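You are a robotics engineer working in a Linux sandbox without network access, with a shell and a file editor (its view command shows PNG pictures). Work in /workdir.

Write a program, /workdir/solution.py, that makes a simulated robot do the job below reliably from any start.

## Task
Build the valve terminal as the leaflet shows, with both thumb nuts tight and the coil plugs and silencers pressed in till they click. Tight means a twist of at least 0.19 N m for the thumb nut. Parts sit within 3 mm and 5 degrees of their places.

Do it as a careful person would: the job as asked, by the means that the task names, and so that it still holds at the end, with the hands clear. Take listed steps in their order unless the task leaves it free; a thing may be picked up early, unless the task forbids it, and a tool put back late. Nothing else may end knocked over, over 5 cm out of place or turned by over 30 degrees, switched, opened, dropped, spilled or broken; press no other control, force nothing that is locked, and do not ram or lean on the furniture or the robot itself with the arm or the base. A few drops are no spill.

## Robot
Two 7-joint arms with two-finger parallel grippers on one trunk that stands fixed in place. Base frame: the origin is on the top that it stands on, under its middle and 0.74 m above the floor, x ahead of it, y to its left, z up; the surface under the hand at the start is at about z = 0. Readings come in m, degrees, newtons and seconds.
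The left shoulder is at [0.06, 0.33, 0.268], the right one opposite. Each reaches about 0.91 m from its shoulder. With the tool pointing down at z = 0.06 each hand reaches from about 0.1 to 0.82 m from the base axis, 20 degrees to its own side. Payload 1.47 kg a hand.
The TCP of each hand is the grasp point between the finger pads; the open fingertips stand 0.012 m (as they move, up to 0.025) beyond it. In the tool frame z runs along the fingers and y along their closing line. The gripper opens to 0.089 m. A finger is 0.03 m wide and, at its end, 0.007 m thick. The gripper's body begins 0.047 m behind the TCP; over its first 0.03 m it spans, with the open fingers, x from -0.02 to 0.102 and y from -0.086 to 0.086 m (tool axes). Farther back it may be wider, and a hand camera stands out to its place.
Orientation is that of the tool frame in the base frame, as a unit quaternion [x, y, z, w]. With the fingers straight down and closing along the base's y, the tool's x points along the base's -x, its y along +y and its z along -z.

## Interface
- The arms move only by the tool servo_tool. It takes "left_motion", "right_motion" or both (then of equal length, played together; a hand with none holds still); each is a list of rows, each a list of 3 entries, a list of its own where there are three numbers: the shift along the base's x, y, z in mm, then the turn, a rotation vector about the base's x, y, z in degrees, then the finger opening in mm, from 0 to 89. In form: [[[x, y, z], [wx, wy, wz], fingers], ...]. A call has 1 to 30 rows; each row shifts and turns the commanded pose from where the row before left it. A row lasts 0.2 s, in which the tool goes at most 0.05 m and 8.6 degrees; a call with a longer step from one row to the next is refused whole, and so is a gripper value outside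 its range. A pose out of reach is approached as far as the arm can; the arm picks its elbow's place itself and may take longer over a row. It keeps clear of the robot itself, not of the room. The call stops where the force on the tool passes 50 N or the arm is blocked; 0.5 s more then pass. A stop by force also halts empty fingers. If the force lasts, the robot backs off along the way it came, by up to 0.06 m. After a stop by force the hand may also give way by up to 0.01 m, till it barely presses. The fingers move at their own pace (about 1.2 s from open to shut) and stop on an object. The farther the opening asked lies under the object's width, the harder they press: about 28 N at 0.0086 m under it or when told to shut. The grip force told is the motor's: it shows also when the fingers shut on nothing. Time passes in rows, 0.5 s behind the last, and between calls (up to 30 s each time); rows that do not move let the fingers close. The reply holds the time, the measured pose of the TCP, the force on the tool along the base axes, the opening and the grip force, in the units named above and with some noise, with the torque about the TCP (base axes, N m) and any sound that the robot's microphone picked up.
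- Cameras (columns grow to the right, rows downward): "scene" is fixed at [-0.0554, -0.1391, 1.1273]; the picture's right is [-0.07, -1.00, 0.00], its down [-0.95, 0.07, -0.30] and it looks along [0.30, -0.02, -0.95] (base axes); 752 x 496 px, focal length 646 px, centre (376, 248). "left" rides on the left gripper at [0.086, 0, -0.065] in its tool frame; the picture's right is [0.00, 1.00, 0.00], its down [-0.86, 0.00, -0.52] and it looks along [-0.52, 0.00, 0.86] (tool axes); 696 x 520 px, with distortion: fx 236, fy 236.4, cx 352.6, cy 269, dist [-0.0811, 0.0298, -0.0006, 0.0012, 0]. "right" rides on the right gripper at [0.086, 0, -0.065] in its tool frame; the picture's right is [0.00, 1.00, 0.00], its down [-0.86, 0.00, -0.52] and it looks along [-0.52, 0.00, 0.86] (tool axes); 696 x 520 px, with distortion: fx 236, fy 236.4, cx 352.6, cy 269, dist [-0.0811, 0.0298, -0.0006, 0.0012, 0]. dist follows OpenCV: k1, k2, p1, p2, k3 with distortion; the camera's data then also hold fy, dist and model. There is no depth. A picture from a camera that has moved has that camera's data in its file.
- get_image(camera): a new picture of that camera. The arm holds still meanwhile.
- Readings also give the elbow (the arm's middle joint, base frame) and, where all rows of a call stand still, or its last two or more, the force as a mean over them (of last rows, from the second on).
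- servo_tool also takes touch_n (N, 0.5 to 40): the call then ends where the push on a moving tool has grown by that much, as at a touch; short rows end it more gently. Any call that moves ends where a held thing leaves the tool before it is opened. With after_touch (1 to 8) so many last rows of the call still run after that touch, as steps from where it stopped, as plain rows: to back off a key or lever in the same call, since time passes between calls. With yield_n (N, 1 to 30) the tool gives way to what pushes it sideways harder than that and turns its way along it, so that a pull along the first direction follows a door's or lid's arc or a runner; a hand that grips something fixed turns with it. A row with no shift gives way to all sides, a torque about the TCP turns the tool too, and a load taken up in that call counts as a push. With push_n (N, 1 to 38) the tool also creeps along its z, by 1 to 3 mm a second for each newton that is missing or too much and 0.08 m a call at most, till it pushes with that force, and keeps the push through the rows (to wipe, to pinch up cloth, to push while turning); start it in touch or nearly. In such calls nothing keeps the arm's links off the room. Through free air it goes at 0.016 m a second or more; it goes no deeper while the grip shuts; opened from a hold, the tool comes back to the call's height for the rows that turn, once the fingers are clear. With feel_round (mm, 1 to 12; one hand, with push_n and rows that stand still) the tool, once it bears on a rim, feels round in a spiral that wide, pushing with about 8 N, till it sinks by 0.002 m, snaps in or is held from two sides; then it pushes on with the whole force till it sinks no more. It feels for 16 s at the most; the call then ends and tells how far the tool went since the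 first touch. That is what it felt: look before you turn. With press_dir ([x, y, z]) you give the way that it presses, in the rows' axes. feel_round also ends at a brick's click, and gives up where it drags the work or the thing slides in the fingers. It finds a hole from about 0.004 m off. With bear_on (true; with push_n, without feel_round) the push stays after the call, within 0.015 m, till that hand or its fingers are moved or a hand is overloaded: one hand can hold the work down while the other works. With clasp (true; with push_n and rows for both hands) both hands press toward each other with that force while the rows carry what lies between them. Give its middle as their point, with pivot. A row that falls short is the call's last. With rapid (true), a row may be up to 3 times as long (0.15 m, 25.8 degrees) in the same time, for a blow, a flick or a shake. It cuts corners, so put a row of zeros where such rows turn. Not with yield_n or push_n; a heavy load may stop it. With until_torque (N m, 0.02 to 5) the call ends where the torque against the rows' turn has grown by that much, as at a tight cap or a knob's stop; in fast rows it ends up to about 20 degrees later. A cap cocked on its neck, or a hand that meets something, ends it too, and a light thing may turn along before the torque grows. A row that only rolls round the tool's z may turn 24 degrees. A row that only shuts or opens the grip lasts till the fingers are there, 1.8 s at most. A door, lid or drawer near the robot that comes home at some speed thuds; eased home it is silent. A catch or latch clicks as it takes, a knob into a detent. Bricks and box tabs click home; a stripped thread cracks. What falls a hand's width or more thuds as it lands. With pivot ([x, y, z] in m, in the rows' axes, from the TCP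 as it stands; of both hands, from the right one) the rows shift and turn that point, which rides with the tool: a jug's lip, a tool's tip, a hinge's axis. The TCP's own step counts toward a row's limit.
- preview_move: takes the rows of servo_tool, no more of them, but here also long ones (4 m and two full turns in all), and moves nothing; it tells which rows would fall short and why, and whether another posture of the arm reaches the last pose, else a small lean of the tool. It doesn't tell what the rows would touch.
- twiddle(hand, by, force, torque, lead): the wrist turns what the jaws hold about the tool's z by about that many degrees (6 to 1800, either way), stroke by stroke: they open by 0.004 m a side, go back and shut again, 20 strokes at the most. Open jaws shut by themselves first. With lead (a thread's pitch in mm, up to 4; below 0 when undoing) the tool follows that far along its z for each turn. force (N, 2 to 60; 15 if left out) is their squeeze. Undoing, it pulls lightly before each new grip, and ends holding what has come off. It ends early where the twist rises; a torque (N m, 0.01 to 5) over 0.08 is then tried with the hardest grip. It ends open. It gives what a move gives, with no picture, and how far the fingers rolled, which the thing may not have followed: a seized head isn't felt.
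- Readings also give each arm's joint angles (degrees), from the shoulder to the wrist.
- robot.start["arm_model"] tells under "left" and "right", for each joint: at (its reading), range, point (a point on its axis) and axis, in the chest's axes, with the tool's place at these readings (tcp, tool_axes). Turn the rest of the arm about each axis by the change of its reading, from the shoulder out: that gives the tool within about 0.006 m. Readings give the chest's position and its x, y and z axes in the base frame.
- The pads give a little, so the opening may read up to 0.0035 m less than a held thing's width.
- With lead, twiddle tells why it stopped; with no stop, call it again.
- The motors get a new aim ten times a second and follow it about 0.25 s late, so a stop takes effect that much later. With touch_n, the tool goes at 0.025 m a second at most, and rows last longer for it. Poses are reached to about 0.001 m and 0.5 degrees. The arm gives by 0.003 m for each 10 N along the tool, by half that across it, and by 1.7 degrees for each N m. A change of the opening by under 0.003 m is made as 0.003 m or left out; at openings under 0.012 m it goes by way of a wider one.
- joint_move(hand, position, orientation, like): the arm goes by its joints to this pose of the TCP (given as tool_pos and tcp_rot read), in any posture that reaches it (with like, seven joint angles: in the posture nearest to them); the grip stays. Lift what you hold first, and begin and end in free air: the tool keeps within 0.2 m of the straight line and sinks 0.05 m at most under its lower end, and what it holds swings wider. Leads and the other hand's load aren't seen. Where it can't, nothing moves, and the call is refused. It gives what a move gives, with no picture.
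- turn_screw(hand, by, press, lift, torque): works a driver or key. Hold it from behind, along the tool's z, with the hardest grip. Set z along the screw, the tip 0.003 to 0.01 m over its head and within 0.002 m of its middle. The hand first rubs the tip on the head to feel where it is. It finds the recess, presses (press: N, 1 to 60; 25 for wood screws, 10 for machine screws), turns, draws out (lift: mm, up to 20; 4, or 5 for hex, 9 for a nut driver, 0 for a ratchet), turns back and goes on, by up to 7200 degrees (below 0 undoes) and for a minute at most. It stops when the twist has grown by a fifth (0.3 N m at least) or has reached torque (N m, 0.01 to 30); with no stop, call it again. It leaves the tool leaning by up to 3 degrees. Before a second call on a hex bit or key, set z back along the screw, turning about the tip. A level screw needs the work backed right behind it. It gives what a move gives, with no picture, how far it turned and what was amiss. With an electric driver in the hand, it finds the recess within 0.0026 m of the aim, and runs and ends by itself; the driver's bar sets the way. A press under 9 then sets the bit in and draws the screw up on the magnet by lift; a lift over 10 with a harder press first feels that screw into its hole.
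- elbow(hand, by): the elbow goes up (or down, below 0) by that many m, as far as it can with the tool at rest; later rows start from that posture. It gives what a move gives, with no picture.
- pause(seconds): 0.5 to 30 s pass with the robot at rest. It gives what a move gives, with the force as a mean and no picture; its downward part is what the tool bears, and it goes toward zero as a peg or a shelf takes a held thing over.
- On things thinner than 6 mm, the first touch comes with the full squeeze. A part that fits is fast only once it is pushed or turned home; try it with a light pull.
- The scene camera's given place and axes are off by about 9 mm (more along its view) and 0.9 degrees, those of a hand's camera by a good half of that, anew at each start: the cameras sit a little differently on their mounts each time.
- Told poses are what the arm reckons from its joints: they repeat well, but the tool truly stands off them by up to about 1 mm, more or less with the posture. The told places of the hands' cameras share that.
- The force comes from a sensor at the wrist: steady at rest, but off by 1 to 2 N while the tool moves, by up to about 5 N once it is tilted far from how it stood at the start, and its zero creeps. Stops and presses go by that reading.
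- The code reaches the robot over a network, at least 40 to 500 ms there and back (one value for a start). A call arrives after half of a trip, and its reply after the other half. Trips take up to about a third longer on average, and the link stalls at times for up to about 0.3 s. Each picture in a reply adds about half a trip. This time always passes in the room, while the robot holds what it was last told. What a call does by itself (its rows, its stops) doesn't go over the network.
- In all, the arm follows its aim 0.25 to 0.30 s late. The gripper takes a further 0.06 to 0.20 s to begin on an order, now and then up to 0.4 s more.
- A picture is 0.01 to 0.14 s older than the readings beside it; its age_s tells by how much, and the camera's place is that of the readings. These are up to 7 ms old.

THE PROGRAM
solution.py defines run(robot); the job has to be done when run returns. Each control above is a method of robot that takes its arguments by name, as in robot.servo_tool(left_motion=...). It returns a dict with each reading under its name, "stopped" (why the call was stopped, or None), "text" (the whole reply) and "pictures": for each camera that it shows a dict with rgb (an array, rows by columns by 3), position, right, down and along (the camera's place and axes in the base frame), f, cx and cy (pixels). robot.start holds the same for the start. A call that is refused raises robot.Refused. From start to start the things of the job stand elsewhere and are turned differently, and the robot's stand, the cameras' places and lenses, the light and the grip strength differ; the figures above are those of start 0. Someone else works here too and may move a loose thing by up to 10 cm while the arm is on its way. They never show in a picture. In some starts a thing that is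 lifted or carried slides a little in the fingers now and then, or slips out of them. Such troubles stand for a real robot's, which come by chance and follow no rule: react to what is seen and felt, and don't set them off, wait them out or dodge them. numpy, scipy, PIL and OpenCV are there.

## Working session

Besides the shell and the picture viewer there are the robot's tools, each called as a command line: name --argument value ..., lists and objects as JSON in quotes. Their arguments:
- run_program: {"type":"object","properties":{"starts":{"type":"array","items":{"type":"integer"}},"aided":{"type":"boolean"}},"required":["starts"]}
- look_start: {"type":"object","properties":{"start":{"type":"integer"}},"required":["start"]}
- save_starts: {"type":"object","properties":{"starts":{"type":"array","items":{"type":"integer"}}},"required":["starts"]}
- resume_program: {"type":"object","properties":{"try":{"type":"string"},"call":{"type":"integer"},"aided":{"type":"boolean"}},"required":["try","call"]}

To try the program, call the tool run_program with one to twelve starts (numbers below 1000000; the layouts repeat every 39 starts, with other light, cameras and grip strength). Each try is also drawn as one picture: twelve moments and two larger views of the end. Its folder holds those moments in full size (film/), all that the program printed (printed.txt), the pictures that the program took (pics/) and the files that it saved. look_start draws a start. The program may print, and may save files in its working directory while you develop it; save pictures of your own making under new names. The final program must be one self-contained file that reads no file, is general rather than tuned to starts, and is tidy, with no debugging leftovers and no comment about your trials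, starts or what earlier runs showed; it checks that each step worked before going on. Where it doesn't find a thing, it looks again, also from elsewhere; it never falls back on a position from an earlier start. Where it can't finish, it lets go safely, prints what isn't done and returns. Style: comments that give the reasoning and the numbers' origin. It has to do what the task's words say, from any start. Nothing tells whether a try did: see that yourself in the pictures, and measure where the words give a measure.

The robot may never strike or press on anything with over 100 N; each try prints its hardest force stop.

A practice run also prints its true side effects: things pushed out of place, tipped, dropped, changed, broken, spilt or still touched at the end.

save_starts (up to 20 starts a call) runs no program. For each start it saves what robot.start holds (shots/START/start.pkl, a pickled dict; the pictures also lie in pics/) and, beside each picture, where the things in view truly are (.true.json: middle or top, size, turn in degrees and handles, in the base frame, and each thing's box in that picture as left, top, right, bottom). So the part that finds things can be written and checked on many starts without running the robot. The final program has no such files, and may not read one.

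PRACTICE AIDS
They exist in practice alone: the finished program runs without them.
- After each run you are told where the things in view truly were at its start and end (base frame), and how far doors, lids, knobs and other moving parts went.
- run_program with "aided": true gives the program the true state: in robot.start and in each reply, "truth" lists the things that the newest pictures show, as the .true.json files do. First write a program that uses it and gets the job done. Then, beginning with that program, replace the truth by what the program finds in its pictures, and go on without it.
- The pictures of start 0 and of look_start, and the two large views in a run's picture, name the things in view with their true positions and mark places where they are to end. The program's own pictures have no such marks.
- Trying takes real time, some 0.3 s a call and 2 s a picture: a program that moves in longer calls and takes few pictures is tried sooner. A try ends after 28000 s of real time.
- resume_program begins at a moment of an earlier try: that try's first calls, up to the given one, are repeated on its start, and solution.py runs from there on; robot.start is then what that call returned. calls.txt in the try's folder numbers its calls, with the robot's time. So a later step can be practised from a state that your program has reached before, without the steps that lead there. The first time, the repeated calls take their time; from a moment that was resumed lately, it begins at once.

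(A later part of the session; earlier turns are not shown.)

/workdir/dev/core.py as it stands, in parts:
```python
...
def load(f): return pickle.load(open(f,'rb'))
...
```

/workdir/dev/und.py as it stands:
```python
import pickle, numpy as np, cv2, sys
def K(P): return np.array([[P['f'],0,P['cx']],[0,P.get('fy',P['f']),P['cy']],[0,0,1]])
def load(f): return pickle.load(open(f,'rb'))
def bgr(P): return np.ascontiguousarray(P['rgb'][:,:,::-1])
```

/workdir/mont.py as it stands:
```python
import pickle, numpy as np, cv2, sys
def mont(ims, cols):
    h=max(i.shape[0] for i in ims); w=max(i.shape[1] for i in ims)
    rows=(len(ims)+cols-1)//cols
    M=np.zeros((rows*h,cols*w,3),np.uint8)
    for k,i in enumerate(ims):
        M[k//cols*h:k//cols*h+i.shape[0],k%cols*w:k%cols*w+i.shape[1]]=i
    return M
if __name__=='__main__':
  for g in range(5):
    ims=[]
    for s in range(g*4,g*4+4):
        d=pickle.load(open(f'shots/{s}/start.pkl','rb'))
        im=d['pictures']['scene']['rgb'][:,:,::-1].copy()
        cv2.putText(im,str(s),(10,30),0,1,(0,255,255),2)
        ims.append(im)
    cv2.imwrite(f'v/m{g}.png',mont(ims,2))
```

```bash
cd /workdir; cat src/00_head.py src/10_shapes.py src/20_parts.py
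```

```text
"""Builds the valve terminal of the leaflet with two arms and their hand cameras.

Lengths are millimetres, angles degrees, forces newtons; a pose is a 4 x 4 matrix.
"""
import itertools
from collections import namedtuple

import cv2
import numpy as np
from scipy.spatial.transform import Rotation

X, Y, Z = np.eye(3)


class Setback(Exception):
    """A step did not work out; the caller may look again and try anew."""


# ---------------------------------------------------------------- poses

def shift(x=0.0, y=0.0, z=0.0):
    pose = np.eye(4)
    pose[:3, 3] = x, y, z
    return pose


def turn(vector):
    """The rotation about a vector by as many degrees as it is long."""
    pose = np.eye(4)
    pose[:3, :3] = cv2.Rodrigues(np.radians(np.asarray(vector, float)))[0]
    return pose


def frame(x, y, z, origin):
    """The pose with these axes, made exactly square."""
    u, _, v = np.linalg.svd(np.column_stack([x, y, z]))
    pose = shift(*origin)
    pose[:3, :3] = u @ v
    return pose


def inverse(pose):
    back = np.eye(4)
    back[:3, :3] = pose[:3, :3].T
    back[:3, 3] = -pose[:3, 3] @ pose[:3, :3]
    return back


def apply(pose, points):
    """Points (n x 3) moved by one pose, or by each of a stack of poses."""
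    points = np.asarray(points, float)
    if points.ndim == 1:
        return pose[..., :3, :3] @ points + pose[..., :3, 3]
    return points @ np.swapaxes(pose[..., :3, :3], -1, -2) + pose[..., None, :3, 3]


def difference(start, end):
    """The shift and the rotation vector, in base axes, from one pose to another."""
    spin = Rotation.from_matrix(end[..., :3, :3] @ np.swapaxes(start[..., :3, :3], -1, -2))
    return np.concatenate([end[..., :3, 3] - start[..., :3, 3], spin.as_rotvec(degrees=True)], -1)


def moved(pose, step):
    """The pose after a step as difference() gives it."""
    result = turn(step[3:]) @ pose
    result[:3, 3] = pose[:3, 3] + step[:3]
    return result


def raised(pose, height):
    return shift(z=height) @ pose


def length(vectors):
    return np.linalg.norm(vectors, axis=-1)


def unit(vectors):
    return vectors / np.maximum(length(vectors), 1e-9)[..., None]


def heading(pose):
    """The angle of a pose's x axis about the vertical."""
    return np.degrees(np.arctan2(pose[1, 0], pose[0, 0]))


# ---------------------------------------------------------------- shapes

# A box, or an upright rod, with rounded edges. Without a colour it only hides things and is in the way.
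Solid = namedtuple("Solid", "is_rod centre half colour rounding")


def box(xs, ys, zs, colour=None, rounding=0.0):
    low, high = np.sort([xs, ys, zs]).T.astype(float)
    return Solid(False, (low + high) / 2, (high - low) / 2, colour, rounding)


def rod(x, y, radius, zs, colour=None, rounding=0.0):
    return box((x - radius, x + radius), (y - radius, y + radius), zs, colour, rounding)._replace(is_rod=True)


def spheres_in(solid, radius):
    """Spheres (x, y, z, r) of at most this radius that fill a solid."""
    radius = min(radius, solid.half.min())
    reach = solid.half - radius
    lines = [np.linspace(-a, a, int(np.ceil(2 * a / (1.4 * radius) - 1e-6)) + 1) for a in reach]
    centres = np.array(list(itertools.product(*lines)))
    if solid.is_rod:
        centres[:, :2] *= np.minimum(1, reach[0] / np.maximum(length(centres[:, :2]), 1e-9))[:, None]
    return np.column_stack([centres + solid.centre, np.full(len(centres), radius)])


def carry(pose, spheres):
    """Spheres moved by one pose or by each of a stack of poses."""
    centres = apply(pose, spheres[:, :3])
    return np.concatenate([centres, np.broadcast_to(spheres[:, 3:], centres.shape[:-1] + (1,))], -1)


class Obstacles:
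    """Posed solids, kept in arrays for distances and lines of sight."""

    def __init__(self, posed):
        posed = list(posed)
        self.into = np.array([inverse(pose @ shift(*s.centre)) for pose, s in posed]).reshape(-1, 4, 4)
        self.centre = np.array([apply(pose, s.centre) for pose, s in posed]).reshape(-1, 3)
        self.half = np.array([s.half for _, s in posed]).reshape(-1, 3)
        self.is_rod = np.array([s.is_rod for _, s in posed], bool)
        self.extent = np.einsum("mji,mj->mi", np.abs(self.into[:, :3, :3]), self.half)

    def clearance(self, spheres, most=40.0):
        """For each set of spheres (... x n x 4), its least distance from any solid, capped at most."""
        flat = spheres.reshape(-1, 4)
        least = np.full(len(flat), most)
        low, high = flat[:, :3] - flat[:, 3:] - most, flat[:, :3] + flat[:, 3:] + most
        near = ((self.centre + self.extent > low.min(0)) & (self.centre - self.extent < high.max(0))).all(1)
        for k in np.flatnonzero(near):
            rows = np.flatnonzero(((high > self.centre[k] - self.extent[k])
                                   & (low < self.centre[k] + self.extent[k])).all(1))
            local = np.abs(apply(self.into[k], flat[rows, :3]))
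            if self.is_rod[k]:
                local = np.column_stack([length(local[:, :2]), local[:, 2]])
            beyond = local - self.half[k, 3 - local.shape[1]:]
            distance = length(np.maximum(beyond, 0)) + np.minimum(beyond.max(1), 0) - flat[rows, 3]
            least[rows] = np.minimum(least[rows], distance)
        return least.reshape(spheres.shape[:-1]).min(-1)

    def hide(self, eye, points, grown=0.0):
        """Which points lie behind a solid, seen from the eye; the solids are taken larger by grown."""
        hidden = np.zeros(len(points), bool)
        rays, span = unit(points - eye), length(points - eye)
        to_centre = self.centre - eye
        along = np.maximum(to_centre @ rays.T, 0)
        near = (to_centre ** 2).sum(1)[:, None] - along ** 2 < (length(self.half + abs(grown)) ** 2)[:, None]
        for k in np.flatnonzero(near.any(1) & (self.half + grown > 0).all(1)):
            rows = np.flatnonzero(near[k] & ~hidden)
            start, half = apply(self.into[k], eye), self.half[k] + grown
            way = rays[rows] @ self.into[k, :3, :3].T + 1e-12
            first, second = (-half - start) / way, (half - start) / way
            enter, leave = np.minimum(first, second).max(1), np.maximum(first, second).min(1)
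            if self.is_rod[k]:
                square = (way[:, :2] ** 2).sum(1)
                middle = -(way[:, :2] @ start[:2]) / square
                chord = middle ** 2 - (start[:2] @ start[:2] - half[0] ** 2) / square
                root = np.sqrt(np.maximum(chord, 0))
                enter, leave = np.maximum(enter, middle - root), np.minimum(leave, middle + root)
            hidden[rows] = (enter < leave) & (leave > 0) & (enter < span[rows] - 0.3)
        return hidden


class Shape:
    """A rigid thing made of solids, with points along its edges and over its faces for matching pictures."""

    def __init__(self, name, solids, spacing=1.0):
        self.name, self.solids = name, solids
        low = np.min([s.centre - s.half for s in solids], 0)
        high = np.max([s.centre + s.half for s in solids], 0)
        self.bounds = box(*zip(low, high))
        self.middle = self.bounds.centre
        edges, faces = [], []
        for index, solid in enumerate(solids):
            if solid.colour:
                sample = self._rod_samples if solid.is_rod else self._box_samples
                on_edges, on_faces = sample(solid, spacing)
                edges += [np.append(row, (solid.rounding * (row[3:6] @ row[6:9] < 0.5), index)) for row in on_edges]
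                faces += [np.append(row, index) for row in on_faces]
        edges, faces = np.array(edges), np.array(faces)
        self.edge_points, self.edge_sides = edges[:, :3], edges[:, 3:9].reshape(-1, 2, 3)
        self.edge_rounding, self.edge_solid = edges[:, 9], edges[:, 10].astype(int)
        self.face_points, self.face_areas, self.face_solid = faces[:, :3], faces[:, 3:6], faces[:, 6].astype(int)
        self.colours = np.array([s.colour or "" for s in solids])
        self.own = Obstacles((np.eye(4), s) for s in solids)

    @staticmethod
    def _steps(half, spacing):
        count = max(1, round(2 * half / spacing))
        return (np.arange(count) + 0.5) * 2 * half / count - half

    def _box_samples(self, solid, spacing):
        """Rows of (point, the two faces' normals) for edges, and of (point, normal times area) for faces."""
        edges, faces = [], []
        centre, half = solid.centre, solid.half
        for k in range(3):
            i, j = (k + 1) % 3, (k + 2) % 3
            a, b, c = np.eye(3)[[i, j, k]]
            clear = half[k] - solid.rounding - 0.8  # the blur rounds off corners
            for first, second in itertools.product((-1, 1), repeat=2):
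                corner = centre + first * half[i] * a + second * half[j] * b
                edges += [np.r_[corner + t * c, first * a, second * b] for t in self._steps(clear, spacing) if clear > 0]
            grid = list(itertools.product(self._steps(half[i], 3 * spacing), self._steps(half[j], 3 * spacing)))
            faces += [np.r_[centre + u * a + v * b + side * half[k] * c, side * c * 4 * half[i] * half[j] / len(grid)]
                      for side in (-1, 1) for u, v in grid]
        return edges, faces

    def _rod_samples(self, solid, spacing):
        """As for a box; the rod's side counts as many narrow faces, so that two of their edges outline it."""
        centre, (radius, _, tall) = solid.centre, solid.half

        def spoke(angle):
            return np.array([np.cos(angle), np.sin(angle), 0.0])

        rim = self._steps(np.pi, spacing / radius)
        edges = [np.r_[centre + radius * spoke(a) + side * tall * Z, spoke(a), side * Z] for side in (-1, 1) for a in rim]
        clear, facet = tall - solid.rounding - 0.8, np.pi / 24
        edges += [np.r_[centre + radius * spoke(a) + t * Z, spoke(a - facet), spoke(a + facet)]
                  for a in self._steps(np.pi, 2 * facet) for t in self._steps(clear, spacing) if clear > 0]
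        side = list(itertools.product(self._steps(np.pi, 3 * spacing / radius), self._steps(tall, 3 * spacing)))
        faces = [np.r_[centre + radius * spoke(a) + t * Z, spoke(a) * 4 * np.pi * radius * tall / len(side)]
                 for a, t in side]
        cap = [p for p in itertools.product(self._steps(radius, 3 * spacing), repeat=2) if np.hypot(*p) < radius]
        faces += [np.r_[centre + (u, v, end * tall), end * Z * np.pi * radius ** 2 / len(cap)]
                  for end in (-1, 1) for u, v in cap]
        return edges, faces

    def outline(self, eye):
        """The visible outline of each solid from an eye in the shape's frame: points, outward ways, solids."""
        facing = (self.edge_sides @ eye - np.einsum("nsi,ni->ns", self.edge_sides, self.edge_points)) > 0
        rows = np.flatnonzero(facing[:, 0] != facing[:, 1])
        points, sides = self.edge_points[rows], self.edge_sides[rows]
        outward = unit(np.cross(np.cross(sides[:, 0], sides[:, 1]), points - eye))
        outward *= np.sign((outward * sides.sum(1)).sum(1))[:, None]
        points = points + self.edge_rounding[rows, None] * (outward - sides.sum(1))
        seen = ~self.own.hide(eye, points - 0.3 * outward - unit(points - eye), -0.05) \
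            & ~self.own.hide(eye, points + 0.7 * outward - unit(points - eye), -0.05)
        return points[seen], outward[seen], self.edge_solid[rows][seen], np.cross(sides[:, 0], sides[:, 1])[seen]

    def faces(self, eye):
        """The visible face points from an eye in the shape's frame, with their apparent areas and colours."""
        area = (self.face_areas * unit(eye - self.face_points)).sum(1)
        rows = np.flatnonzero(area > 0)
        rows = rows[~self.own.hide(eye, self.face_points[rows] + 0.2 * unit(self.face_areas[rows]), -0.02)]
        return self.face_points[rows], area[rows], self.colours[self.face_solid[rows]]


# ---------------------------------------------------------------- the kit, as measured in close pictures

# The manifold's frame: origin on the table under its middle, x from station 1 to 5, y to the back.
DECK = 32.0
STATIONS = [-72.0, -36.0, 0.0, 36.0, 72.0]
STUDS = [(-125.0, -11.0), (125.0, -11.0)]
PORTS = [(-154.0, 17.0), (154.0, 17.0)]
SLEEVE_TOP, STUD_TOP, PORT_TOP = 61.0, 86.0, 48.0

MANIFOLD = Shape("manifold", [
    box((-184, 184), (-43, 43), (0, 6), "dark", 0.5),
    box((-168, 168), (-33, 33), (6, DECK), "metal", 1.0),
    *[box((x - 10.25, x + 10.25), (-26.25, 26.25), (DECK, DECK + 0.1), "black") for x in STATIONS],
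    *[rod(x, y, 2.5, (DECK, DECK + 6)) for x in STATIONS for y in (-19.5, 19.5)],
    *[rod(x, y, 5.5, (DECK, SLEEVE_TOP)) for x, y in STUDS],
    *[rod(x, y, 3.0, (SLEEVE_TOP, STUD_TOP)) for x, y in STUDS],
    *[rod(x, y, 8.5, (DECK, PORT_TOP - 4)) for x, y in PORTS],
    *[rod(x, y, 9.0, (PORT_TOP - 4, PORT_TOP), "blue", 0.5) for x, y in PORTS],
    *[box((x - 1, x + 11), (-53, -33), (10, 24)) for x in STATIONS]], spacing=2.0)

# Each part's frame stands as the part does when fitted, with the origin under its middle.
COIL_Y, COIL_TOP, SPIGOT_TOP = 16.0, 51.0, 59.0


def valve(colour):
    return Shape(colour + " valve", [
        box((-11, 11), (-27, 27), (0, 30), colour, 0.8),
        box((-10.5, 10.5), (COIL_Y - 10.5, COIL_Y + 10.5), (30, COIL_TOP), "black", 1.5),
        box((-4.8, 4.8), (COIL_Y - 4.8, COIL_Y + 4.8), (COIL_TOP, SPIGOT_TOP), "brass", 1.0)])


WHITE_VALVE, BLUE_VALVE = valve("white"), valve("blue")
BLOCK = Shape("blanking block", [box((-11, 11), (-27, 27), (0, 30), "black", 0.8)])
BAR = Shape("clamp bar", [box((-133, 133), (-7, 7), (0, 10), "red", 0.5),
                          *[rod(x, 0, 3.6, (10, 10.1), "hole") for x, _ in STUDS]], spacing=1.5)
NUT = Shape("thumb nut", [rod(0, 0, 12.3, (0, 17), "brass", 0.5)])
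PLUG = Shape("coil plug", [box((-9, 9), (-9, 9), (0, 22), "orange", 0.6), rod(0, 0, 5, (22, 27), "black", 0.8)])
SILENCER = Shape("silencer", [rod(0, 0, 3.8, (0, 12), "steel", 0.8), rod(0, 0, 8.5, (12, 18), "steel", 0.3),
                              rod(0, 0, 7.5, (18, 50), "brown", 2.0)])
HOLDER = Shape("silencer holder", [box((-45, 45), (-16, 16), (0, 18), "dark", 0.5)], spacing=1.5)
```

```bash
cd /workdir; cat src/30_robot.py src/40_vision.py
```

```text
# ---------------------------------------------------------------- the robot's body

DOWN = np.diag([-1.0, 1.0, -1.0, 1.0])  # fingers down, the camera on the robot's side
WIDEST = 89.0
FINGER_HALF = 15.0


def tip_reach(opening):
    """How far the fingertips stand beyond the TCP: they swing on 55 mm links, 12 mm out when open, 25 at most."""
    return np.sqrt(55.0 ** 2 - (opening / 2 - 9.0) ** 2) - 29.8


def finger_solids(opening):
    """Both fingers with their knuckles in the tool frame, each with the sphere size that models it."""
    tip, inner = tip_reach(opening), opening / 2
    pieces = [(FINGER_HALF, 0, 7, -16, 0, 3.5), (FINGER_HALF + 1, 0, 13, -42, -16, 6.5),
              (18, 0, 20, -60, -40, 10), (12, 15, 50, -76, -52, 12)]
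    return [(box((-wide, wide), (side * (inner + near), side * (inner + far)), (tip + back, tip + front)), radius)
            for side in (-1, 1) for wide, near, far, back, front, radius in pieces]


# The gripper's body and wrist, its camera with the stalk, and the box on its other side.
HAND_BODY = np.vstack([
    spheres_in(box((-24, 24), (-58, 58), (-100, -47)), 22), spheres_in(box((-35, 35), (-52, 52), (-160, -90)), 35),
    spheres_in(rod(0, 0, 44, (-280, -130)), 44), spheres_in(box((68, 106), (-19, 19), (-88, -47)), 15),
    [[45, 0, -115, 14], [65, 0, -100, 14]], spheres_in(box((-62, -28), (-24, 24), (-124, -74)), 14)])


def hand_spheres(opening):
    return np.vstack([spheres_in(solid, radius) for solid, radius in finger_solids(opening)] + [HAND_BODY])


# The trunk: its round foot, the bracket on it, and the room that its mast takes up.
TRUNK = [rod(0, 0, 50, (0, 70)), box((-105, 62), (-32, 32), (55, 100)), box((-330, -20), (-45, 45), (90, 900))]


class Chain:
    """One arm's kinematics, from the model that the robot tells."""

    def __init__(self, model, chest):
        self.rest = np.array(model["at"])
        self.low, self.high = np.array(model["range"]).T
        self.points = apply(chest, 1000 * np.array(model["point"]))
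        self.axes = unit(np.array(model["axis"]) @ chest[:3, :3].T)
        self.tool = chest @ frame(*model["tool_axes"], 1000 * np.array(model["tcp"]))
        self.cross = np.cross(np.eye(3), self.axes[:, None])
        self.shoulder = self.points[0]
        x, y, z = self.shoulder
        self.column = [rod(x, y, 66, (0, 16)), rod(x, y, 54, (0, z)), rod(x, y, 95, (z - 55, z + 55)),
                       box((x - 115, x), (y - 25, y + 25), (0, 50))]

    def links(self, joints):
        """How each of the seven links has moved from its told rest, for a stack of postures."""
        angle = np.radians(joints - self.rest)[..., None, None]
        each = np.zeros(joints.shape + (4, 4))
        each[..., :3, :3] = np.eye(3) + np.sin(angle) * self.cross + (1 - np.cos(angle)) * (self.cross @ self.cross)
        each[..., :3, 3] = self.points - (each[..., :3, :3] @ self.points[..., None])[..., 0]
        each[..., 3, 3] = 1
        for k in range(1, 7):
            each[:, k] = each[:, k - 1] @ each[:, k]
        return each

    def joint_places(self, links):
        return (links[..., :3, :3] @ self.points[..., None])[..., 0] + links[..., :3, 3]

    def tool_poses(self, joints):
        return self.links(joints)[:, 6] @ self.tool

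    def solve(self, targets, joints, steps):
        """Damped least squares from a stack of postures; also tells which of them got there."""
        lever = 250.0  # mm that count as much as a radian
        for step in range(steps + 1):
            links = self.links(joints)
            tool = links[:, 6] @ self.tool
            error = difference(tool, np.broadcast_to(targets, tool.shape))
            arrived = (length(error[:, :3]) < 0.3) & (length(error[:, 3:]) < 0.1)
            if step == steps or arrived.all():
                return joints, arrived
            error[:, 3:] = np.radians(error[:, 3:]) * lever
            axes = (links[..., :3, :3] @ self.axes[..., None])[..., 0]
            slope = np.concatenate([np.cross(axes, tool[:, None, :3, 3] - self.joint_places(links)), axes * lever], -1)
            normal = np.swapaxes(slope, 1, 2) @ slope + 60.0 * np.eye(6)
            change = np.degrees(slope @ np.linalg.solve(normal, error[..., None]))[..., 0]
            joints = joints + change * np.minimum(1, 35 / np.maximum(np.abs(change).max(1), 1e-9))[:, None]

    def postures(self, target):
        """Postures all round the elbow's circle that reach a pose, within the joints' ranges or not."""
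        way = target[:3, 3] - self.shoulder
        bearing = np.degrees(np.arctan2(way[1], way[0]))
        sense = np.sign(self.axes[0, 2])  # the two arms count their roll joints in opposite senses
        seeds = np.array([[sense * (bearing + swing), -20 - 0.7 * abs(swing), -sense * swing, 135, roll, bend, 0.0]
                          for swing in (-85, -65, -45, -25, -10, 10, 25, 45, 65, 85)
                          for roll, bend in ((-sense * swing, 70), (90, 60), (-90, 60))])
        tools = self.tool_poses(seeds)
        flange = (self.links(seeds)[:, 6, :3, :3] @ self.axes[6] * tools[:, :3, 2]).sum(1)
        seeds[:, 6] = flange * np.degrees(np.arctan2(tools[:, :3, 1] @ target[:3, 0], tools[:, :3, 0] @ target[:3, 0]))
        joints, arrived = self.solve(target, seeds, 22)
        joints = joints[arrived]
        twin = joints.copy()  # the shoulder reaches the same place bent the other way
        twin[:, [0, 2]] += 180
        twin[:, 1] *= -1
        middle = (self.low + self.high) / 2
        return (np.vstack([joints, twin]) - middle + 180) % 360 - 180 + middle

    def slack(self, joints):
        """How far the joint nearest to the end of its range is from it."""
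        return np.minimum(joints - self.low, self.high - joints).min(-1)

    def arm_spheres(self, joints):
        """Spheres round the links, from the upper arm (first five) by the forearm to the wrist (last three)."""
        places = self.joint_places(self.links(joints))
        layout = [(1, 2, 0.45, 62), (1, 2, 0.7, 62), (2, 3, 0.0, 65), (2, 3, 1.0, 85), (3, 4, 0.25, 75),
                  (3, 4, 0.5, 65), (3, 4, 0.75, 65), (3, 4, 1.0, 72)]
        return np.stack([np.column_stack([places[:, a] + part * (places[:, b] - places[:, a]), np.full(len(places), r)])
                         for a, b, part, r in layout], 1)


# ---------------------------------------------------------------- pictures

class Camera:
    """A hand camera: its lens, and where it sits on the hand, as told and as measured."""

    def __init__(self, picture, tool):
        self.focal = np.array([picture["f"], picture.get("fy", picture["f"])])
        self.centre = np.array([picture["cx"], picture["cy"]]) - 0.5  # told from the first pixel's corner
        self.distortion = np.array(picture.get("dist", np.zeros(5)), float)
        self.told_mount = inverse(tool) @ self.told_pose(picture)
        self.mount = self.told_mount.copy()

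    @staticmethod
    def told_pose(picture):
        return frame(picture["right"], picture["down"], picture["along"], 1000 * np.array(picture["position"]))

    def pixels(self, points):
        """Where points in the camera's frame show; those far outside the lens's field go far outside the picture."""
        k1, k2, p1, p2, k3 = self.distortion
        depth = np.maximum(points[..., 2], 1e-3)
        x, y = np.clip(points[..., 0] / depth, -3, 3), np.clip(points[..., 1] / depth, -3, 3)
        r2 = x * x + y * y
        radial = 1 + r2 * (k1 + r2 * (k2 + r2 * k3))
        bent = [x * radial + 2 * p1 * x * y + p2 * (r2 + 2 * x * x), y * radial + p1 * (r2 + 2 * y * y) + 2 * p2 * x * y]
        return np.stack(bent, -1) * self.focal + self.centre

    def rays(self, pixels):
        flat = ((np.asarray(pixels, float) - self.centre) / self.focal).reshape(-1, 1, 2)
        straight = cv2.undistortPointsIter(flat, np.eye(3), self.distortion, None, None, (cv2.TERM_CRITERIA_COUNT, 20, 0))
        return unit(np.column_stack([straight[:, 0], np.ones(len(flat))]))


class View:
    """One picture, with the pose and the opening of the hand that took it."""

    def __init__(self, camera, picture, tool_position, opening):
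        self.camera, self.opening = camera, opening
        # The camera's axes are told with one more digit than the tool's.
        self.tool = camera.told_pose(picture) @ inverse(camera.told_mount)
        self.tool[:3, 3] = tool_position
        self.rgb = cv2.GaussianBlur(np.asarray(picture["rgb"], np.float32), (0, 0), 0.6)
        self.size = np.array(self.rgb.shape[1::-1])

    @property
    def pose(self):
        return self.tool @ self.camera.mount

    @property
    def eye(self):
        return self.pose[:3, 3]

    def pixels(self, points):
        return self.camera.pixels(apply(inverse(self.pose), points))

    def shows(self, pixels, border=3):
        return ((pixels >= border) & (pixels < self.size - 1 - border)).all(-1)

    def on_level(self, pixels, height):
        """Where the rays through these pixels meet a level plane."""
        rays = self.camera.rays(pixels) @ self.pose[:3, :3].T
        return self.eye + rays * ((height - self.eye[2]) / np.minimum(rays[:, 2], -1e-3))[:, None]

    def sample(self, image, pixels):
        """The image's values at pixels (rows x columns x 2)."""
        return cv2.remap(image, pixels.astype(np.float32), None, cv2.INTER_LINEAR, borderMode=cv2.BORDER_REPLICATE)


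# Where the picture's edges lie from a shape's outline: for each outline point its miss in pixels,
# how the outline moves when the point does (pixels per mm, base axes), and a weight of 0 to 1.
Match = namedtuple("Match", "points slopes misses weights solids")


def match_edges(view, shape, pose, cover, reach):
    """Looks across the outline, up to reach pixels either way, for the step in colour that belongs to it."""
    points, outward, solids, along = shape.outline(apply(inverse(pose), view.eye))
    points, outward, along = apply(pose, points), outward @ pose[:3, :3].T, unit(along) @ pose[:3, :3].T
    pixels = view.pixels(points)
    keep = view.shows(pixels)
    keep[keep] = ~cover.hide(view.eye, points[keep] - 2 * unit(points[keep] - view.eye), 0.6)
    points, outward, along, solids, pixels = points[keep], outward[keep], along[keep], solids[keep], pixels[keep]
    if not len(points):
        return Match(points, points, np.zeros(0), np.zeros(0), solids)
    motion = np.stack([(view.pixels(points + 0.05 * axis) - pixels) / 0.05 for axis in (X, Y, Z)], -1)
    tangent = unit((motion @ along[..., None])[..., 0])
    normal = tangent[:, ::-1] * (1, -1)
    normal *= np.sign((normal * (motion @ outward[..., None])[..., 0]).sum(1))[:, None]

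    offsets = np.arange(-np.ceil(reach) - 1, np.ceil(reach) + 1.25, 0.5)
    across = pixels[:, None] + offsets[:, None] * normal[:, None]
    profile = sum(view.sample(view.rgb, across + side * tangent[:, None]) for side in (-0.8, 0, 0.8)) / 3
    step = length(profile[:, 2:] - profile[:, :-2])
    before, strength, after = step[:, :-2], step[:, 1:-1], step[:, 2:]
    # Grain makes steps of 2 to 3 grey levels a pixel; beyond 10 an edge is as sure as it gets.
    merit = (strength >= before) * (strength > after) * strength / (strength + 10)
    merit = merit * np.exp(-0.5 * (offsets[2:-2] / (0.7 * reach)) ** 2)
    rows, best = np.arange(len(points)), merit.argmax(1)
    a, b, c = before[rows, best], strength[rows, best], after[rows, best]
    misses = offsets[2:-2][best] + 0.25 * np.clip((a - c) / np.minimum(a - 2 * b + c, -1e-6), -1, 1)
    weights = (merit[rows, best] > 0) * np.clip((b - 3) / 9, 0, 1)
    return Match(points, (normal[:, None] @ motion)[:, 0], misses, weights, solids)


def normal_equations(match, pivot, reach):
    """Robust least-squares terms for a shift (mm) and a turn (degrees) of the matched points about a pivot."""
    slopes = np.hstack([match.slopes, np.radians(np.cross(match.points - pivot, match.slopes))])
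    # Neighbouring points share their errors, so each counts as if it were good to a pixel only.
    weights = match.weights / (1 + (match.misses / (0.3 * reach)) ** 2) ** 2
    return slopes.T @ (slopes * weights[:, None]), slopes.T @ (weights * match.misses)


def stiffness(spread, axes=np.eye(4)):
    """The information that says: off by about spread (three shifts, three turns) along and about these axes."""
    both = np.kron(np.eye(2), axes[:3, :3])
    return both @ np.diag(1 / np.square(spread, dtype=float)) @ both.T


def fit_pose(shape, pose, sights, prior, reaches=(4, 3, 2, 2, 1.5, 1.5), expected=None):
    """Moves a pose till the outline lies on the edges in all sights, each a view with what covers the thing there.

    The prior holds the thing's middle near the expected pose, or near the first guess.
    """
    to_middle = shift(*shape.middle)
    middle, anchor = pose @ to_middle, (pose if expected is None else expected) @ to_middle
    for reach in reaches:
        hessian, pull = prior.copy(), prior @ difference(middle, anchor)
        for view, cover in sights:
            match = match_edges(view, shape, middle @ inverse(to_middle), cover, reach)
            more_hessian, more_pull = normal_equations(match, middle[:3, 3], reach)
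            hessian, pull = hessian + more_hessian, pull + more_pull
        middle = moved(middle, np.linalg.solve(hessian, pull))
    return middle @ inverse(to_middle)
```

```bash
cd /workdir; cat dev/core.py dev/xlib.py dev/t4.py dev/show.py; cat solution.py | head -80
```

```text
import sys,glob,pickle,json,time,os
sys.path.insert(0,'/workdir/dev'); sys.path.insert(0,'/workdir')
for _f in sorted(glob.glob('/workdir/src/*.py')): exec(compile(open(_f).read(),_f,'exec'))
from mont import mont
np.set_printoptions(suppress=True,precision=2,linewidth=200)
def load(f): return pickle.load(open(f,'rb'))
def tool_of(st,h):
    T=shift(*(1000*np.array(st[h+'_tool_pos']))); T[:3,:3]=Rotation.from_quat(st[h+'_tcp_rot']).as_matrix(); return T
def start_view(s,h):
    d=load(f'/workdir/shots/{s}/start.pkl'); T=tool_of(d,h); c=Camera(d['pictures'][h],T)
    return View(c,d['pictures'][h],T[:3,3],1000*d[h+'_grip_width'])
def file_view(f,cam,h):
    d=load(f); return View(cam,d['P'],1000*np.array(d['state'][h+'_tool_pos']),1000*d['state'][h+'_grip_width'])
NOTHING=Obstacles([])
def overlay(view,items,scale=1,around=None,size=None,cover=NOTHING,gamma=0.8):
    im=(255*(np.clip(view.rgb[:,:,::-1],0,255)/255)**gamma).astype(np.uint8); o=np.zeros(2)
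    if around is not None:
        c=view.pixels(np.array([around]))[0]; o=np.round(c-np.array(size)/2)
        im=cv2.warpAffine(im,np.array([[1,0,-o[0]],[0,1,-o[1]]],float),tuple(size))
    im=cv2.resize(im,None,fx=scale,fy=scale,interpolation=cv2.INTER_CUBIC)
    for shape,pose in items:
        p=apply(pose,shape.outline(apply(inverse(pose),view.eye))[0])
        if len(p)==0: continue
        p=p[~cover.hide(view.eye,p-2*unit(p-view.eye),0.6)]
        if len(p)==0: continue
        for u in (view.pixels(p)-o+0.5)*scale-0.5:
            if np.abs(u).max()<1e4: cv2.circle(im,tuple(np.round(u).astype(int)),0 if scale<2 else 1,(0,255,0),-1)
    return cv2.rotate(im,cv2.ROTATE_180)
def label(im,t): cv2.putText(im,t,(4,14),0,0.45,(0,255,255),1); return im
def truth_pose(t):
    n=t['name']; c=1000*np.array(t['centre'])
    return c,t['yaw'],t['tilt']
import numpy as np, cv2, pickle, os
from scipy.spatial.transform import Rotation as Rot
def rz(a): return Rot.from_euler('z',a,degrees=True).as_matrix()
def ry(a): return Rot.from_euler('y',a,degrees=True).as_matrix()
def rx(a): return Rot.from_euler('x',a,degrees=True).as_matrix()
DOWN=np.diag([-1.,1,-1])
CAM=np.array([0.086,0,-0.065])
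LOG=open('log.txt','w')
def log(*a): print(*a,file=LOG,flush=True)
class X:
    def __init__(s,robot):
        s.r=robot; s.last=dict(robot.start); s.n=0
        s.cmd={h:s.meas(h) for h in('left','right')}
        s.g={h:min(89,s.last[h+'_grip_width']*1000+0.2) for h in('left','right')}
    def meas(s,h):
        return np.array(s.last[h+'_tool_pos']),Rot.from_quat(s.last[h+'_tcp_rot']).as_matrix()
    def upd(s,r):
        for k,v in r.items():
            s.last[k]=v
        return r
    def go(s,h,p=None,R=None,g=None,step=0.04,astep=8,extra=0,verbose=True,**kw):
        p0,R0=s.cmd[h]
        p=p0 if p is None else np.array(p,float); R=R0 if R is None else R
        if g is not None: s.g[h]=g
        w=Rot.from_matrix(R@R0.T).as_rotvec(degrees=True)
        n=max(1,int(np.ceil(max(np.linalg.norm(p-p0)/step,np.linalg.norm(w)/astep))))
        rows=[[list((p-p0)/n*1000),list(w/n),s.g[h]] for i in range(n)]+[[[0,0,0],[0,0,0],s.g[h]]]*extra
        while rows:
            r=s.upd(s.r.servo_tool(**{h+'_motion':rows[:30]},**kw)); rows=rows[30:]
            if r['stopped']: break
        p1,R1=s.meas(h)
        ea=np.degrees(Rot.from_matrix(R1@R.T).magnitude())
        s.cmd[h]=(p1,R1) if r['stopped'] or 'push_n' in kw or ea>3 or np.linalg.norm(p1-p)>0.02 else (p,R)
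        ex=[l for l in r['text'].split('\n') if not l.startswith(('left_','right_','chest','t:','left joints','right joints'))]
        if verbose: log(h,'go',p.round(4),'at',p1,'deg',round(ea,1),'F',r[h+'_ft_force'],'T',r[h+'_wrist_torque'],'w',r[h+'_grip_width'],r[h+'_finger_force'],r['stopped'],ex,kw)
        return r
    def jm(s,h,p,R,like=None):
        kw={} if like is None else dict(like=list(like))
        r=s.upd(s.r.joint_move(hand=h,position=[float(v) for v in p],orientation=list(Rot.from_matrix(R).as_quat()),**kw))
        s.cmd[h]=(np.array(p,float),R); log(h,'jm',r[h+'_tool_pos'],r[h+'_joint angles'],r['stopped']); return r
    def pic(s,c,name=None):
        r=s.upd(s.r.get_image(camera=c)); P=r['pictures'][c]
        name=name or f'x{s.n:03d}_{c}'; s.n+=1
        pickle.dump(dict(P=P,truth=r.get('truth'),state={k:v for k,v in s.last.items() if k not in('pictures','truth','text')}),open(name+'.pkl','wb'))
        return P
    def camgo(s,h,c,R,**kw):
        return s.go(h,np.array(c)-R@CAM,R,**kw)
def look(x,h,t,yaw,tilt,dist,name):
    R=rz(yaw)@ry(31.2-tilt)@DOWN
    a=R@np.array([-0.518,0,0.855])
    x.camgo(h,np.array(t)-a*dist,R,extra=2)
    x.pic(h,name)
from core import *
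def fingers(w,d=dict(px=14,pt=1.3,pz=1.5,fx=16,ft=6,fz=0,bx=16,bt=11.7,bz=16)):
    tip=tip_reach(w); S=[]
    for s in(-1,1):
        S+=[box((-d['px'],d['px']),(s*w/2,s*(w/2+d['pt'])),(tip-37,tip-d['pz']),'black'),box((-d['fx'],d['fx']),(s*(w/2+d['pt']),s*(w/2+d['ft'])),(tip-39,tip-d['fz']),'black'),
            box((-d['bx'],d['bx']),(s*(w/2+d['ft']),s*(w/2+d['bt'])),(tip-40,tip-d['bz']),'black')]
    return Shape('f',S)
v=start_view(1,'left'); he=load('dev/ba1.pkl')['he']; v.camera.mount=v.camera.told_mount@shift(*he[:3])@turn(np.degrees(he[3:]*1e-3))
ims=[]
for f in('runs/006_start1/c9.pkl','runs/006_start1/blk_held.pkl'):
    u=file_view(f,v.camera,'left'); ims.append(overlay(u,[(fingers(u.opening),u.tool)],4,apply(u.tool,[0,0,-5]),(420,200),gamma=0.5))
cv2.imwrite('v/a.png',mont(ims,1))
import sys; sys.path.insert(0,'dev'); sys.path.insert(0,'.')
from und import *; from mont import mont
# show.py out cols scale crop(l,t,r,b or -) files...
out,cols,sc,crop=sys.argv[1],int(sys.argv[2]),float(sys.argv[3]),sys.argv[4]
ims=[]
for f in sys.argv[5:]:
    im=bgr(load(f)['P']) if f.endswith('pkl') else cv2.imread(f)
    if crop!='-':
        l,t,r,b=map(int,crop.split(',')); im=im[t:b,l:r]
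    im=cv2.resize(im,None,fx=sc,fy=sc,interpolation=cv2.INTER_CUBIC if sc>1 else cv2.INTER_AREA)
    if im.shape[1]!=752*sc and 'scene' not in f and 'film' not in f and not f.startswith('v/'): im=cv2.rotate(im,cv2.ROTATE_180)
    cv2.putText(im,f.split('/')[-1][:-4],(5,18),0,0.6,(0,255,255),1)
    ims.append(im)
cv2.imwrite('v/'+out+'.png',mont(ims,cols))
import numpy as np, cv2, pickle, os
from scipy.spatial.transform import Rotation as Rot
def rz(a): return Rot.from_euler('z',a,degrees=True).as_matrix()
def ry(a): return Rot.from_euler('y',a,degrees=True).as_matrix()
def rx(a): return Rot.from_euler('x',a,degrees=True).as_matrix()
DOWN=np.diag([-1.,1,-1])
CAM=np.array([0.086,0,-0.065])
LOG=open('log.txt','w')
def log(*a): print(*a,file=LOG,flush=True)
class X:
    def __init__(s,robot):
        s.r=robot; s.last=dict(robot.start); s.n=0
        s.cmd={h:s.meas(h) for h in('left','right')}
        s.g={h:min(89,s.last[h+'_grip_width']*1000+0.2) for h in('left','right')}
    def meas(s,h):
        return np.array(s.last[h+'_tool_pos']),Rot.from_quat(s.last[h+'_tcp_rot']).as_matrix()
    def upd(s,r):
        for k,v in r.items():
            s.last[k]=v
        return r
    def go(s,h,p=None,R=None,g=None,step=0.04,astep=8,extra=0,verbose=True,**kw):
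        p0,R0=s.cmd[h]
        p=p0 if p is None else np.array(p,float); R=R0 if R is None else R
        if g is not None: s.g[h]=g
        w=Rot.from_matrix(R@R0.T).as_rotvec(degrees=True)
        n=max(1,int(np.ceil(max(np.linalg.norm(p-p0)/step,np.linalg.norm(w)/astep))))
        rows=[[list((p-p0)/n*1000),list(w/n),s.g[h]] for i in range(n)]+[[[0,0,0],[0,0,0],s.g[h]]]*extra
        while rows:
            r=s.upd(s.r.servo_tool(**{h+'_motion':rows[:30]},**kw)); rows=rows[30:]
            if r['stopped']: break
        p1,R1=s.meas(h)
        ea=np.degrees(Rot.from_matrix(R1@R.T).magnitude())
        s.cmd[h]=(p1,R1) if r['stopped'] or 'push_n' in kw or ea>3 or np.linalg.norm(p1-p)>0.02 else (p,R)
        ex=[l for l in r['text'].split('\n') if not l.startswith(('left_','right_','chest','t:','left joints','right joints'))]
        if verbose: log(h,'go',p.round(4),'at',p1,'deg',round(ea,1),'F',r[h+'_ft_force'],'T',r[h+'_wrist_torque'],'w',r[h+'_grip_width'],r[h+'_finger_force'],r['stopped'],ex,kw)
        return r
    def jm(s,h,p,R,like=None):
        kw={} if like is None else dict(like=list(like))
        r=s.upd(s.r.joint_move(hand=h,position=[float(v) for v in p],orientation=list(Rot.from_matrix(R).as_quat()),**kw))
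        s.cmd[h]=(np.array(p,float),R); log(h,'jm',r[h+'_tool_pos'],r[h+'_joint angles'],r['stopped']); return r
    def pic(s,c,name=None):
        r=s.upd(s.r.get_image(camera=c)); P=r['pictures'][c]
        name=name or f'x{s.n:03d}_{c}'; s.n+=1
        pickle.dump(dict(P=P,truth=r.get('truth'),state={k:v for k,v in s.last.items() if k not in('pictures','truth','text')}),open(name+'.pkl','wb'))
        return P
    def camgo(s,h,c,R,**kw):
        return s.go(h,np.array(c)-R@CAM,R,**kw)
def look(x,h,t,yaw,tilt,dist,name):
    R=rz(yaw)@ry(31.2-tilt)@DOWN
    a=R@np.array([-0.518,0,0.855])
    x.camgo(h,np.array(t)-a*dist,R,extra=2)
    x.pic(h,name)
def run(robot):
    x=X(robot)
    x.go('right',[0.3,-0.4,0.35])
    # calibration views of the manifold
    i=0
    for t,yaw,tilt,d in [([0.3,0.08,0.03],0,31,0.2),([0.3,0.08,0.03],40,31,0.2),([0.3,0.1,0.03],90,31,0.2),([0.3,0.12,0.03],90,50,0.22),([0.3,0.2,0.03],60,45,0.18),([0.3,0.2,0.03],0,55,0.19),([0.3,0.08,0.03],0,58,0.19),([0.3,-0.03,0.03],0,55,0.19),([0.3,0.0,0.03],-30,31,0.18),([0.3,0.08,0.03],0,5,0.15),([0.3,0.08,0.03],0,31,0.3)]:
        look(x,'left',t,yaw,tilt,d,f'c{i}'); i+=1
    # table touches with the right hand
    x.go('right',[0.35,-0.45,0.08],DOWN,g=18)
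    for tilt in (0,15,30,45,55,-15,-25):
        x.go('right',[0.35,-0.45,0.045],ry(tilt)@DOWN,extra=2)
        x.go('right',[0.35,-0.45,0.01],step=0.002,touch_n=2)
        x.go('right',extra=2)
        x.go('right',[0.35,-0.45,0.06])
    x.go('right',[0.35,-0.4,0.2],DOWN)
    for g in (89,50,22,0):
        x.go('right',g=g,extra=1); x.pic('right',f'f{g}')
    # lift the block and look at it with the other hand
    x.go('left',[0.308,0.513,0.15],rz(139-180)@DOWN,g=45)
    x.go('left',[0.308,0.513,0.035]); x.go('left',g=0); x.pic('left','blk_held')
    x.go('left',[0.308,0.513,0.15])
    x.go('left',[0.3,0.08,0.25],DOWN)
    x.go('left',[0.3,0.0,0.25],rx(-80)@DOWN)
    x.go('right',g=89)
    R=rz(90)@ry(-50)@DOWN
    x.jm('right',np.array([0.3,-0.15,0.26])-R@CAM,R)
    x.pic('right','blk_under'); x.pic('scene','blk_scene')
    x.go('left',[0.3,0.02,0.25],rx(-80)@rz(60)@DOWN); x.pic('right','blk_under2')
```

View /workdir/start0/pics/000_scene.png

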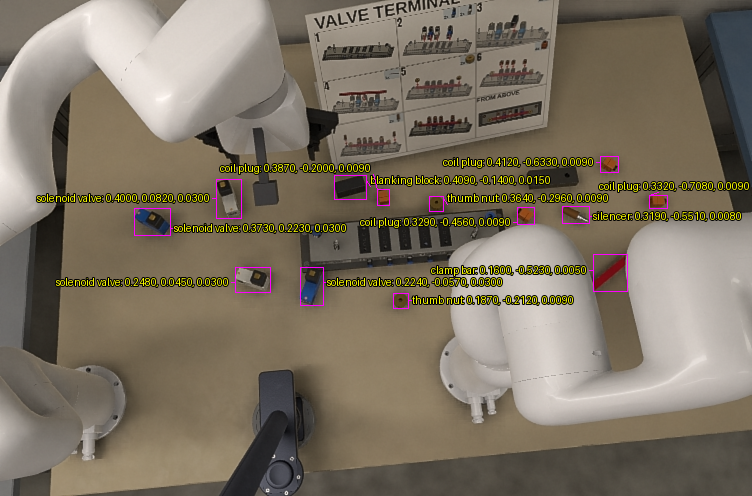

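```bash
cd /workdir; python -c "
import json
for s in (1,):
    d=json.load(open(f'shots/{s}/pics/000_scene.true.json'))
    print(json.dumps(d)[:3500])
"; ls shots/1/pics runs/006_start1 runs/004_start1; cat runs/006_start1/log.txt | tail -12 | cut -c1-400
```

```text
{"time_s": 0.0, "things": [{"name": "solenoid valve", "centre": [0.395, 0.2, 0.03], "size": [0.022, 0.054, 0.059], "yaw": -103.0, "tilt": 0, "foot_top_z": [0.0, 0.059], "box": [279, 154, 307, 197]}, {"name": "solenoid valve", "centre": [0.178, 0.279, 0.03], "size": [0.022, 0.054, 0.059], "yaw": 70.0, "tilt": 0, "foot_top_z": [0.0, 0.059], "box": [188, 270, 226, 308]}, {"name": "solenoid valve", "centre": [0.256, 0.416, 0.03], "size": [0.022, 0.054, 0.059], "yaw": 37.0, "tilt": 0, "foot_top_z": [0.0, 0.059], "box": [119, 210, 164, 239]}, {"name": "solenoid valve", "centre": [0.273, 0.329, 0.03], "size": [0.022, 0.054, 0.059], "yaw": -62.0, "tilt": 0, "foot_top_z": [0.0, 0.059], "box": [182, 203, 209, 247]}, {"name": "blanking block", "centre": [0.308, 0.513, 0.015], "size": [0.022, 0.054, 0.03], "yaw": 49.0, "tilt": 0, "foot_top_z": [0.0, 0.03], "box": [79, 167, 119, 200]}, {"name": "clamp bar", "centre": [0.207, -0.031, 0.005], "size": [0.266, 0.014, 0.01], "yaw": 81.0, "tilt": 0, "foot_top_z": [0.0, 0.01], "box": [323, 282, 480, 355]}, {"name": "thumb nut", "centre": [0.238, -0.292, 0.009], "size": [0.025, 0.025, 0.017], "yaw": 82.0, "tilt": 0, "foot_top_z": [0.0, 0.017], "box": [558, 330, 575, 346]}, {"name": "thumb nut", "centre": [0.111, 0.13, 0.009], "size": [0.025, 0.025, 0.017], "yaw": 84.0, "tilt": 0, "foot_top_z": [0.0, 0.017], "box": [279, 343, 295, 360]}, {"name": "silencer", "centre": [0.377, 0.078, 0.008], "size": [0.017, 0.017, 0.05], "yaw": 55.0, "tilt": 93, "foot_top_z": [-0.003, 0.019], "box":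 [350, 192, 372, 218]}, {"name": "silencer", "centre": [0.374, -0.308, 0.008], "size": [0.017, 0.017, 0.05], "yaw": -142.0, "tilt": 93, "foot_top_z": [-0.002, 0.018], "box": [579, 246, 599, 276]}, {"name": "coil plug", "centre": [0.444, -0.185, 0.009], "size": [0.018, 0.018, 0.027], "yaw": -97.0, "tilt": 90, "foot_top_z": [0.0, 0.018], "box": [512, 195, 531, 212]}, {"name": "coil plug", "centre": [0.497, -0.207, 0.009], "size": [0.018, 0.018, 0.027], "yaw": 65.0, "tilt": 90, "foot_top_z": [0.0, 0.018], "box": [532, 171, 551, 190]}, {"name": "coil plug", "centre": [0.289, -0.236, 0.009], "size": [0.018, 0.018, 0.027], "yaw": 48.0, "tilt": 90, "foot_top_z": [0.0, 0.018], "box": [528, 291, 548, 310]}, {"name": "coil plug", "centre": [0.131, -0.168, 0.009], "size": [0.018, 0.018, 0.027], "yaw": -73.0, "tilt": 90, "foot_top_z": [0.0, 0.018], "box": [466, 379, 485, 392]}, {"name": "leaflet", "centre": [0.561, 0.102, 0.133], "size": [0.42, 0.193, 0.265], "yaw": -84.0, "tilt": 0, "foot_top_z": [0.0, 0.265], "box": [238, 0, 527, 174]}, {"name": "silencer holder", "centre": [0.395, -0.22, 0.009], "size": [0.09, 0.032, 0.018], "yaw": -90.0, "tilt": 0, "foot_top_z": [0.0, 0.018], "box": [508, 220, 567, 253]}]}
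runs/004_start1:
b0.pkl
b1.pkl
bar0.pkl
calls.txt
film
film.png
h0.pkl
m0.pkl
m1.pkl
m2.pkl
m3.pkl
m4.pkl
mo0.pkl
mo1.pkl
mo2.pkl
mt0.pkl
mt1.pkl
mt2.pkl
n0.pkl
p0.pkl
p1.pkl
p2.pkl
p3.pkl
pics
printed.txt
s0.pkl
s1.pkl
s2.pkl
solution.py
v0.pkl
v1.pkl
v2.pkl
v3.pkl

runs/006_start1:
blk_end.pkl
blk_held.pkl
blk_scene.pkl
blk_side.pkl
blk_under.pkl
blk_under2.pkl
c0.pkl
c1.pkl
c10.pkl
c2.pkl
c3.pkl
c4.pkl
c5.pkl
c6.pkl
c7.pkl
c8.pkl
c9.pkl
calls.txt
f0.pkl
f22.pkl
f50.pkl
f89.pkl
film
film.png
log.txt
pics
printed.txt
solution.py

shots/1/pics:
000_left.json
000_left.png
000_left.true.json
000_right.json
000_right.png
000_right.true.json
000_scene.json
000_scene.png
000_scene.true.json
right go [ 0.35 -0.4   0.2 ] at [ 0.3494 -0.4     0.2001] deg 0.3 F [0.1, 0.0, -0.2] T [-0.01, 0.02, 0.0] w 0.0 22.6 None [] {}
left go [0.308 0.513 0.15 ] at [0.2964 0.4534 0.1595] deg 5.8 F [-0.3, 0.0, -0.1] T [0.0, -0.05, 0.01] w 0.0447 0.1 None ['left hand out of reach, approached as far as the arm can: row 11 (row 11: joint 2, 7 at its end (1 is at the shoulder); short by 0.025 m and 2.0 degrees)'] {}
left go [0.308 0.513 0.035] at [0.2978 0.4533 0.1576] deg 0.2 F [-0.1, -0.1, -0.1] T [0.02, -0.01, 0.01] w 0.0447 0.0 None ['left hand out of reach, approached as far as the arm can: row 1 (row 1: joint 2, 7 at its end (1 is at the shoulder); short by 0.033 m and 0.0 degrees)'] {}
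left go [0.2978 0.4533 0.1576] at [0.2978 0.4533 0.1576] deg 0.0 F [0.0, -0.1, 0.1] T [0.01, 0.01, 0.01] w 0.0 22.7 None [] {}
left go [0.308 0.513 0.15 ] at [0.2983 0.4545 0.1576] deg 0.0 F [0.0, 0.0, -0.2] T [0.0, 0.01, 0.01] w 0.0 22.7 None ['left hand out of reach, approached as far as the arm can: row 1 (row 1: joint 2, 7 at its end (1 is at the shoulder); short by 0.029 m and 0.0 degrees)'] {}
left go [0.3  0.08 0.25] at [0.3001 0.0806 0.2497] deg 0.5 F [0.0, 0.1, 0.3] T [-0.02, 0.01, 0.0] w 0.0 21.7 None [] {}
left go [0.3  0.   0.25] at [3.000e-01 1.000e-04 2.497e-01] deg 0.2 F [0.0, 0.4, -1.0] T [-0.2, 0.01, 0.06] w 0.0 22.9 None [] {}
right go [ 0.35 -0.4   0.2 ] at [ 0.3498 -0.3999  0.1999] deg 0.3 F [-0.3, 0.1, 0.1] T [-0.02, -0.04, 0.0] w 0.0888 0.1 None [] {}
right jm [0.3, -0.045, 0.284] [12.9, -41.4, 13.6, 155.1, 66.0, 60.8, 82.1] None
left go [0.3  0.02 0.25] at [0.2997 0.0204 0.2498] deg 0.7 F [0.1, 0.2, -0.4] T [-0.13, 0.01, 0.05] w 0.0 22.5 None [] {}
left go [0.3  0.03 0.26] at [0.3    0.0306 0.26  ] deg 0.6 F [0.1, -0.3, 0.5] T [0.04, 0.01, 0.01] w 0.0 22.8 None [] {}
left go [0.3  0.08 0.22] at [0.2999 0.0804 0.2205] deg 0.6 F [-0.1, 0.0, 0.1] T [-0.01, -0.03, 0.0] w 0.0 22.4 None [] {}
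```

```bash
cd /workdir; python dev/show.py a 3 0.75 - runs/004_start1/{m1,mo1,v0,p0,s0,n0}.pkl; python dev/show.py b 2 1 - runs/003_start1/x00{1,2}*.pkl; ls runs/003_start1
```

```text
calls.txt
film
film.png
pics
printed.txt
solution.py
x000_left.pkl
x001_scene.pkl
x002_left.pkl
x003_left.pkl
x004_left.pkl
x005_left.pkl
x006_left.pkl
x007_left.pkl
x008_left.pkl
x009_left.pkl
x010_left.pkl
```

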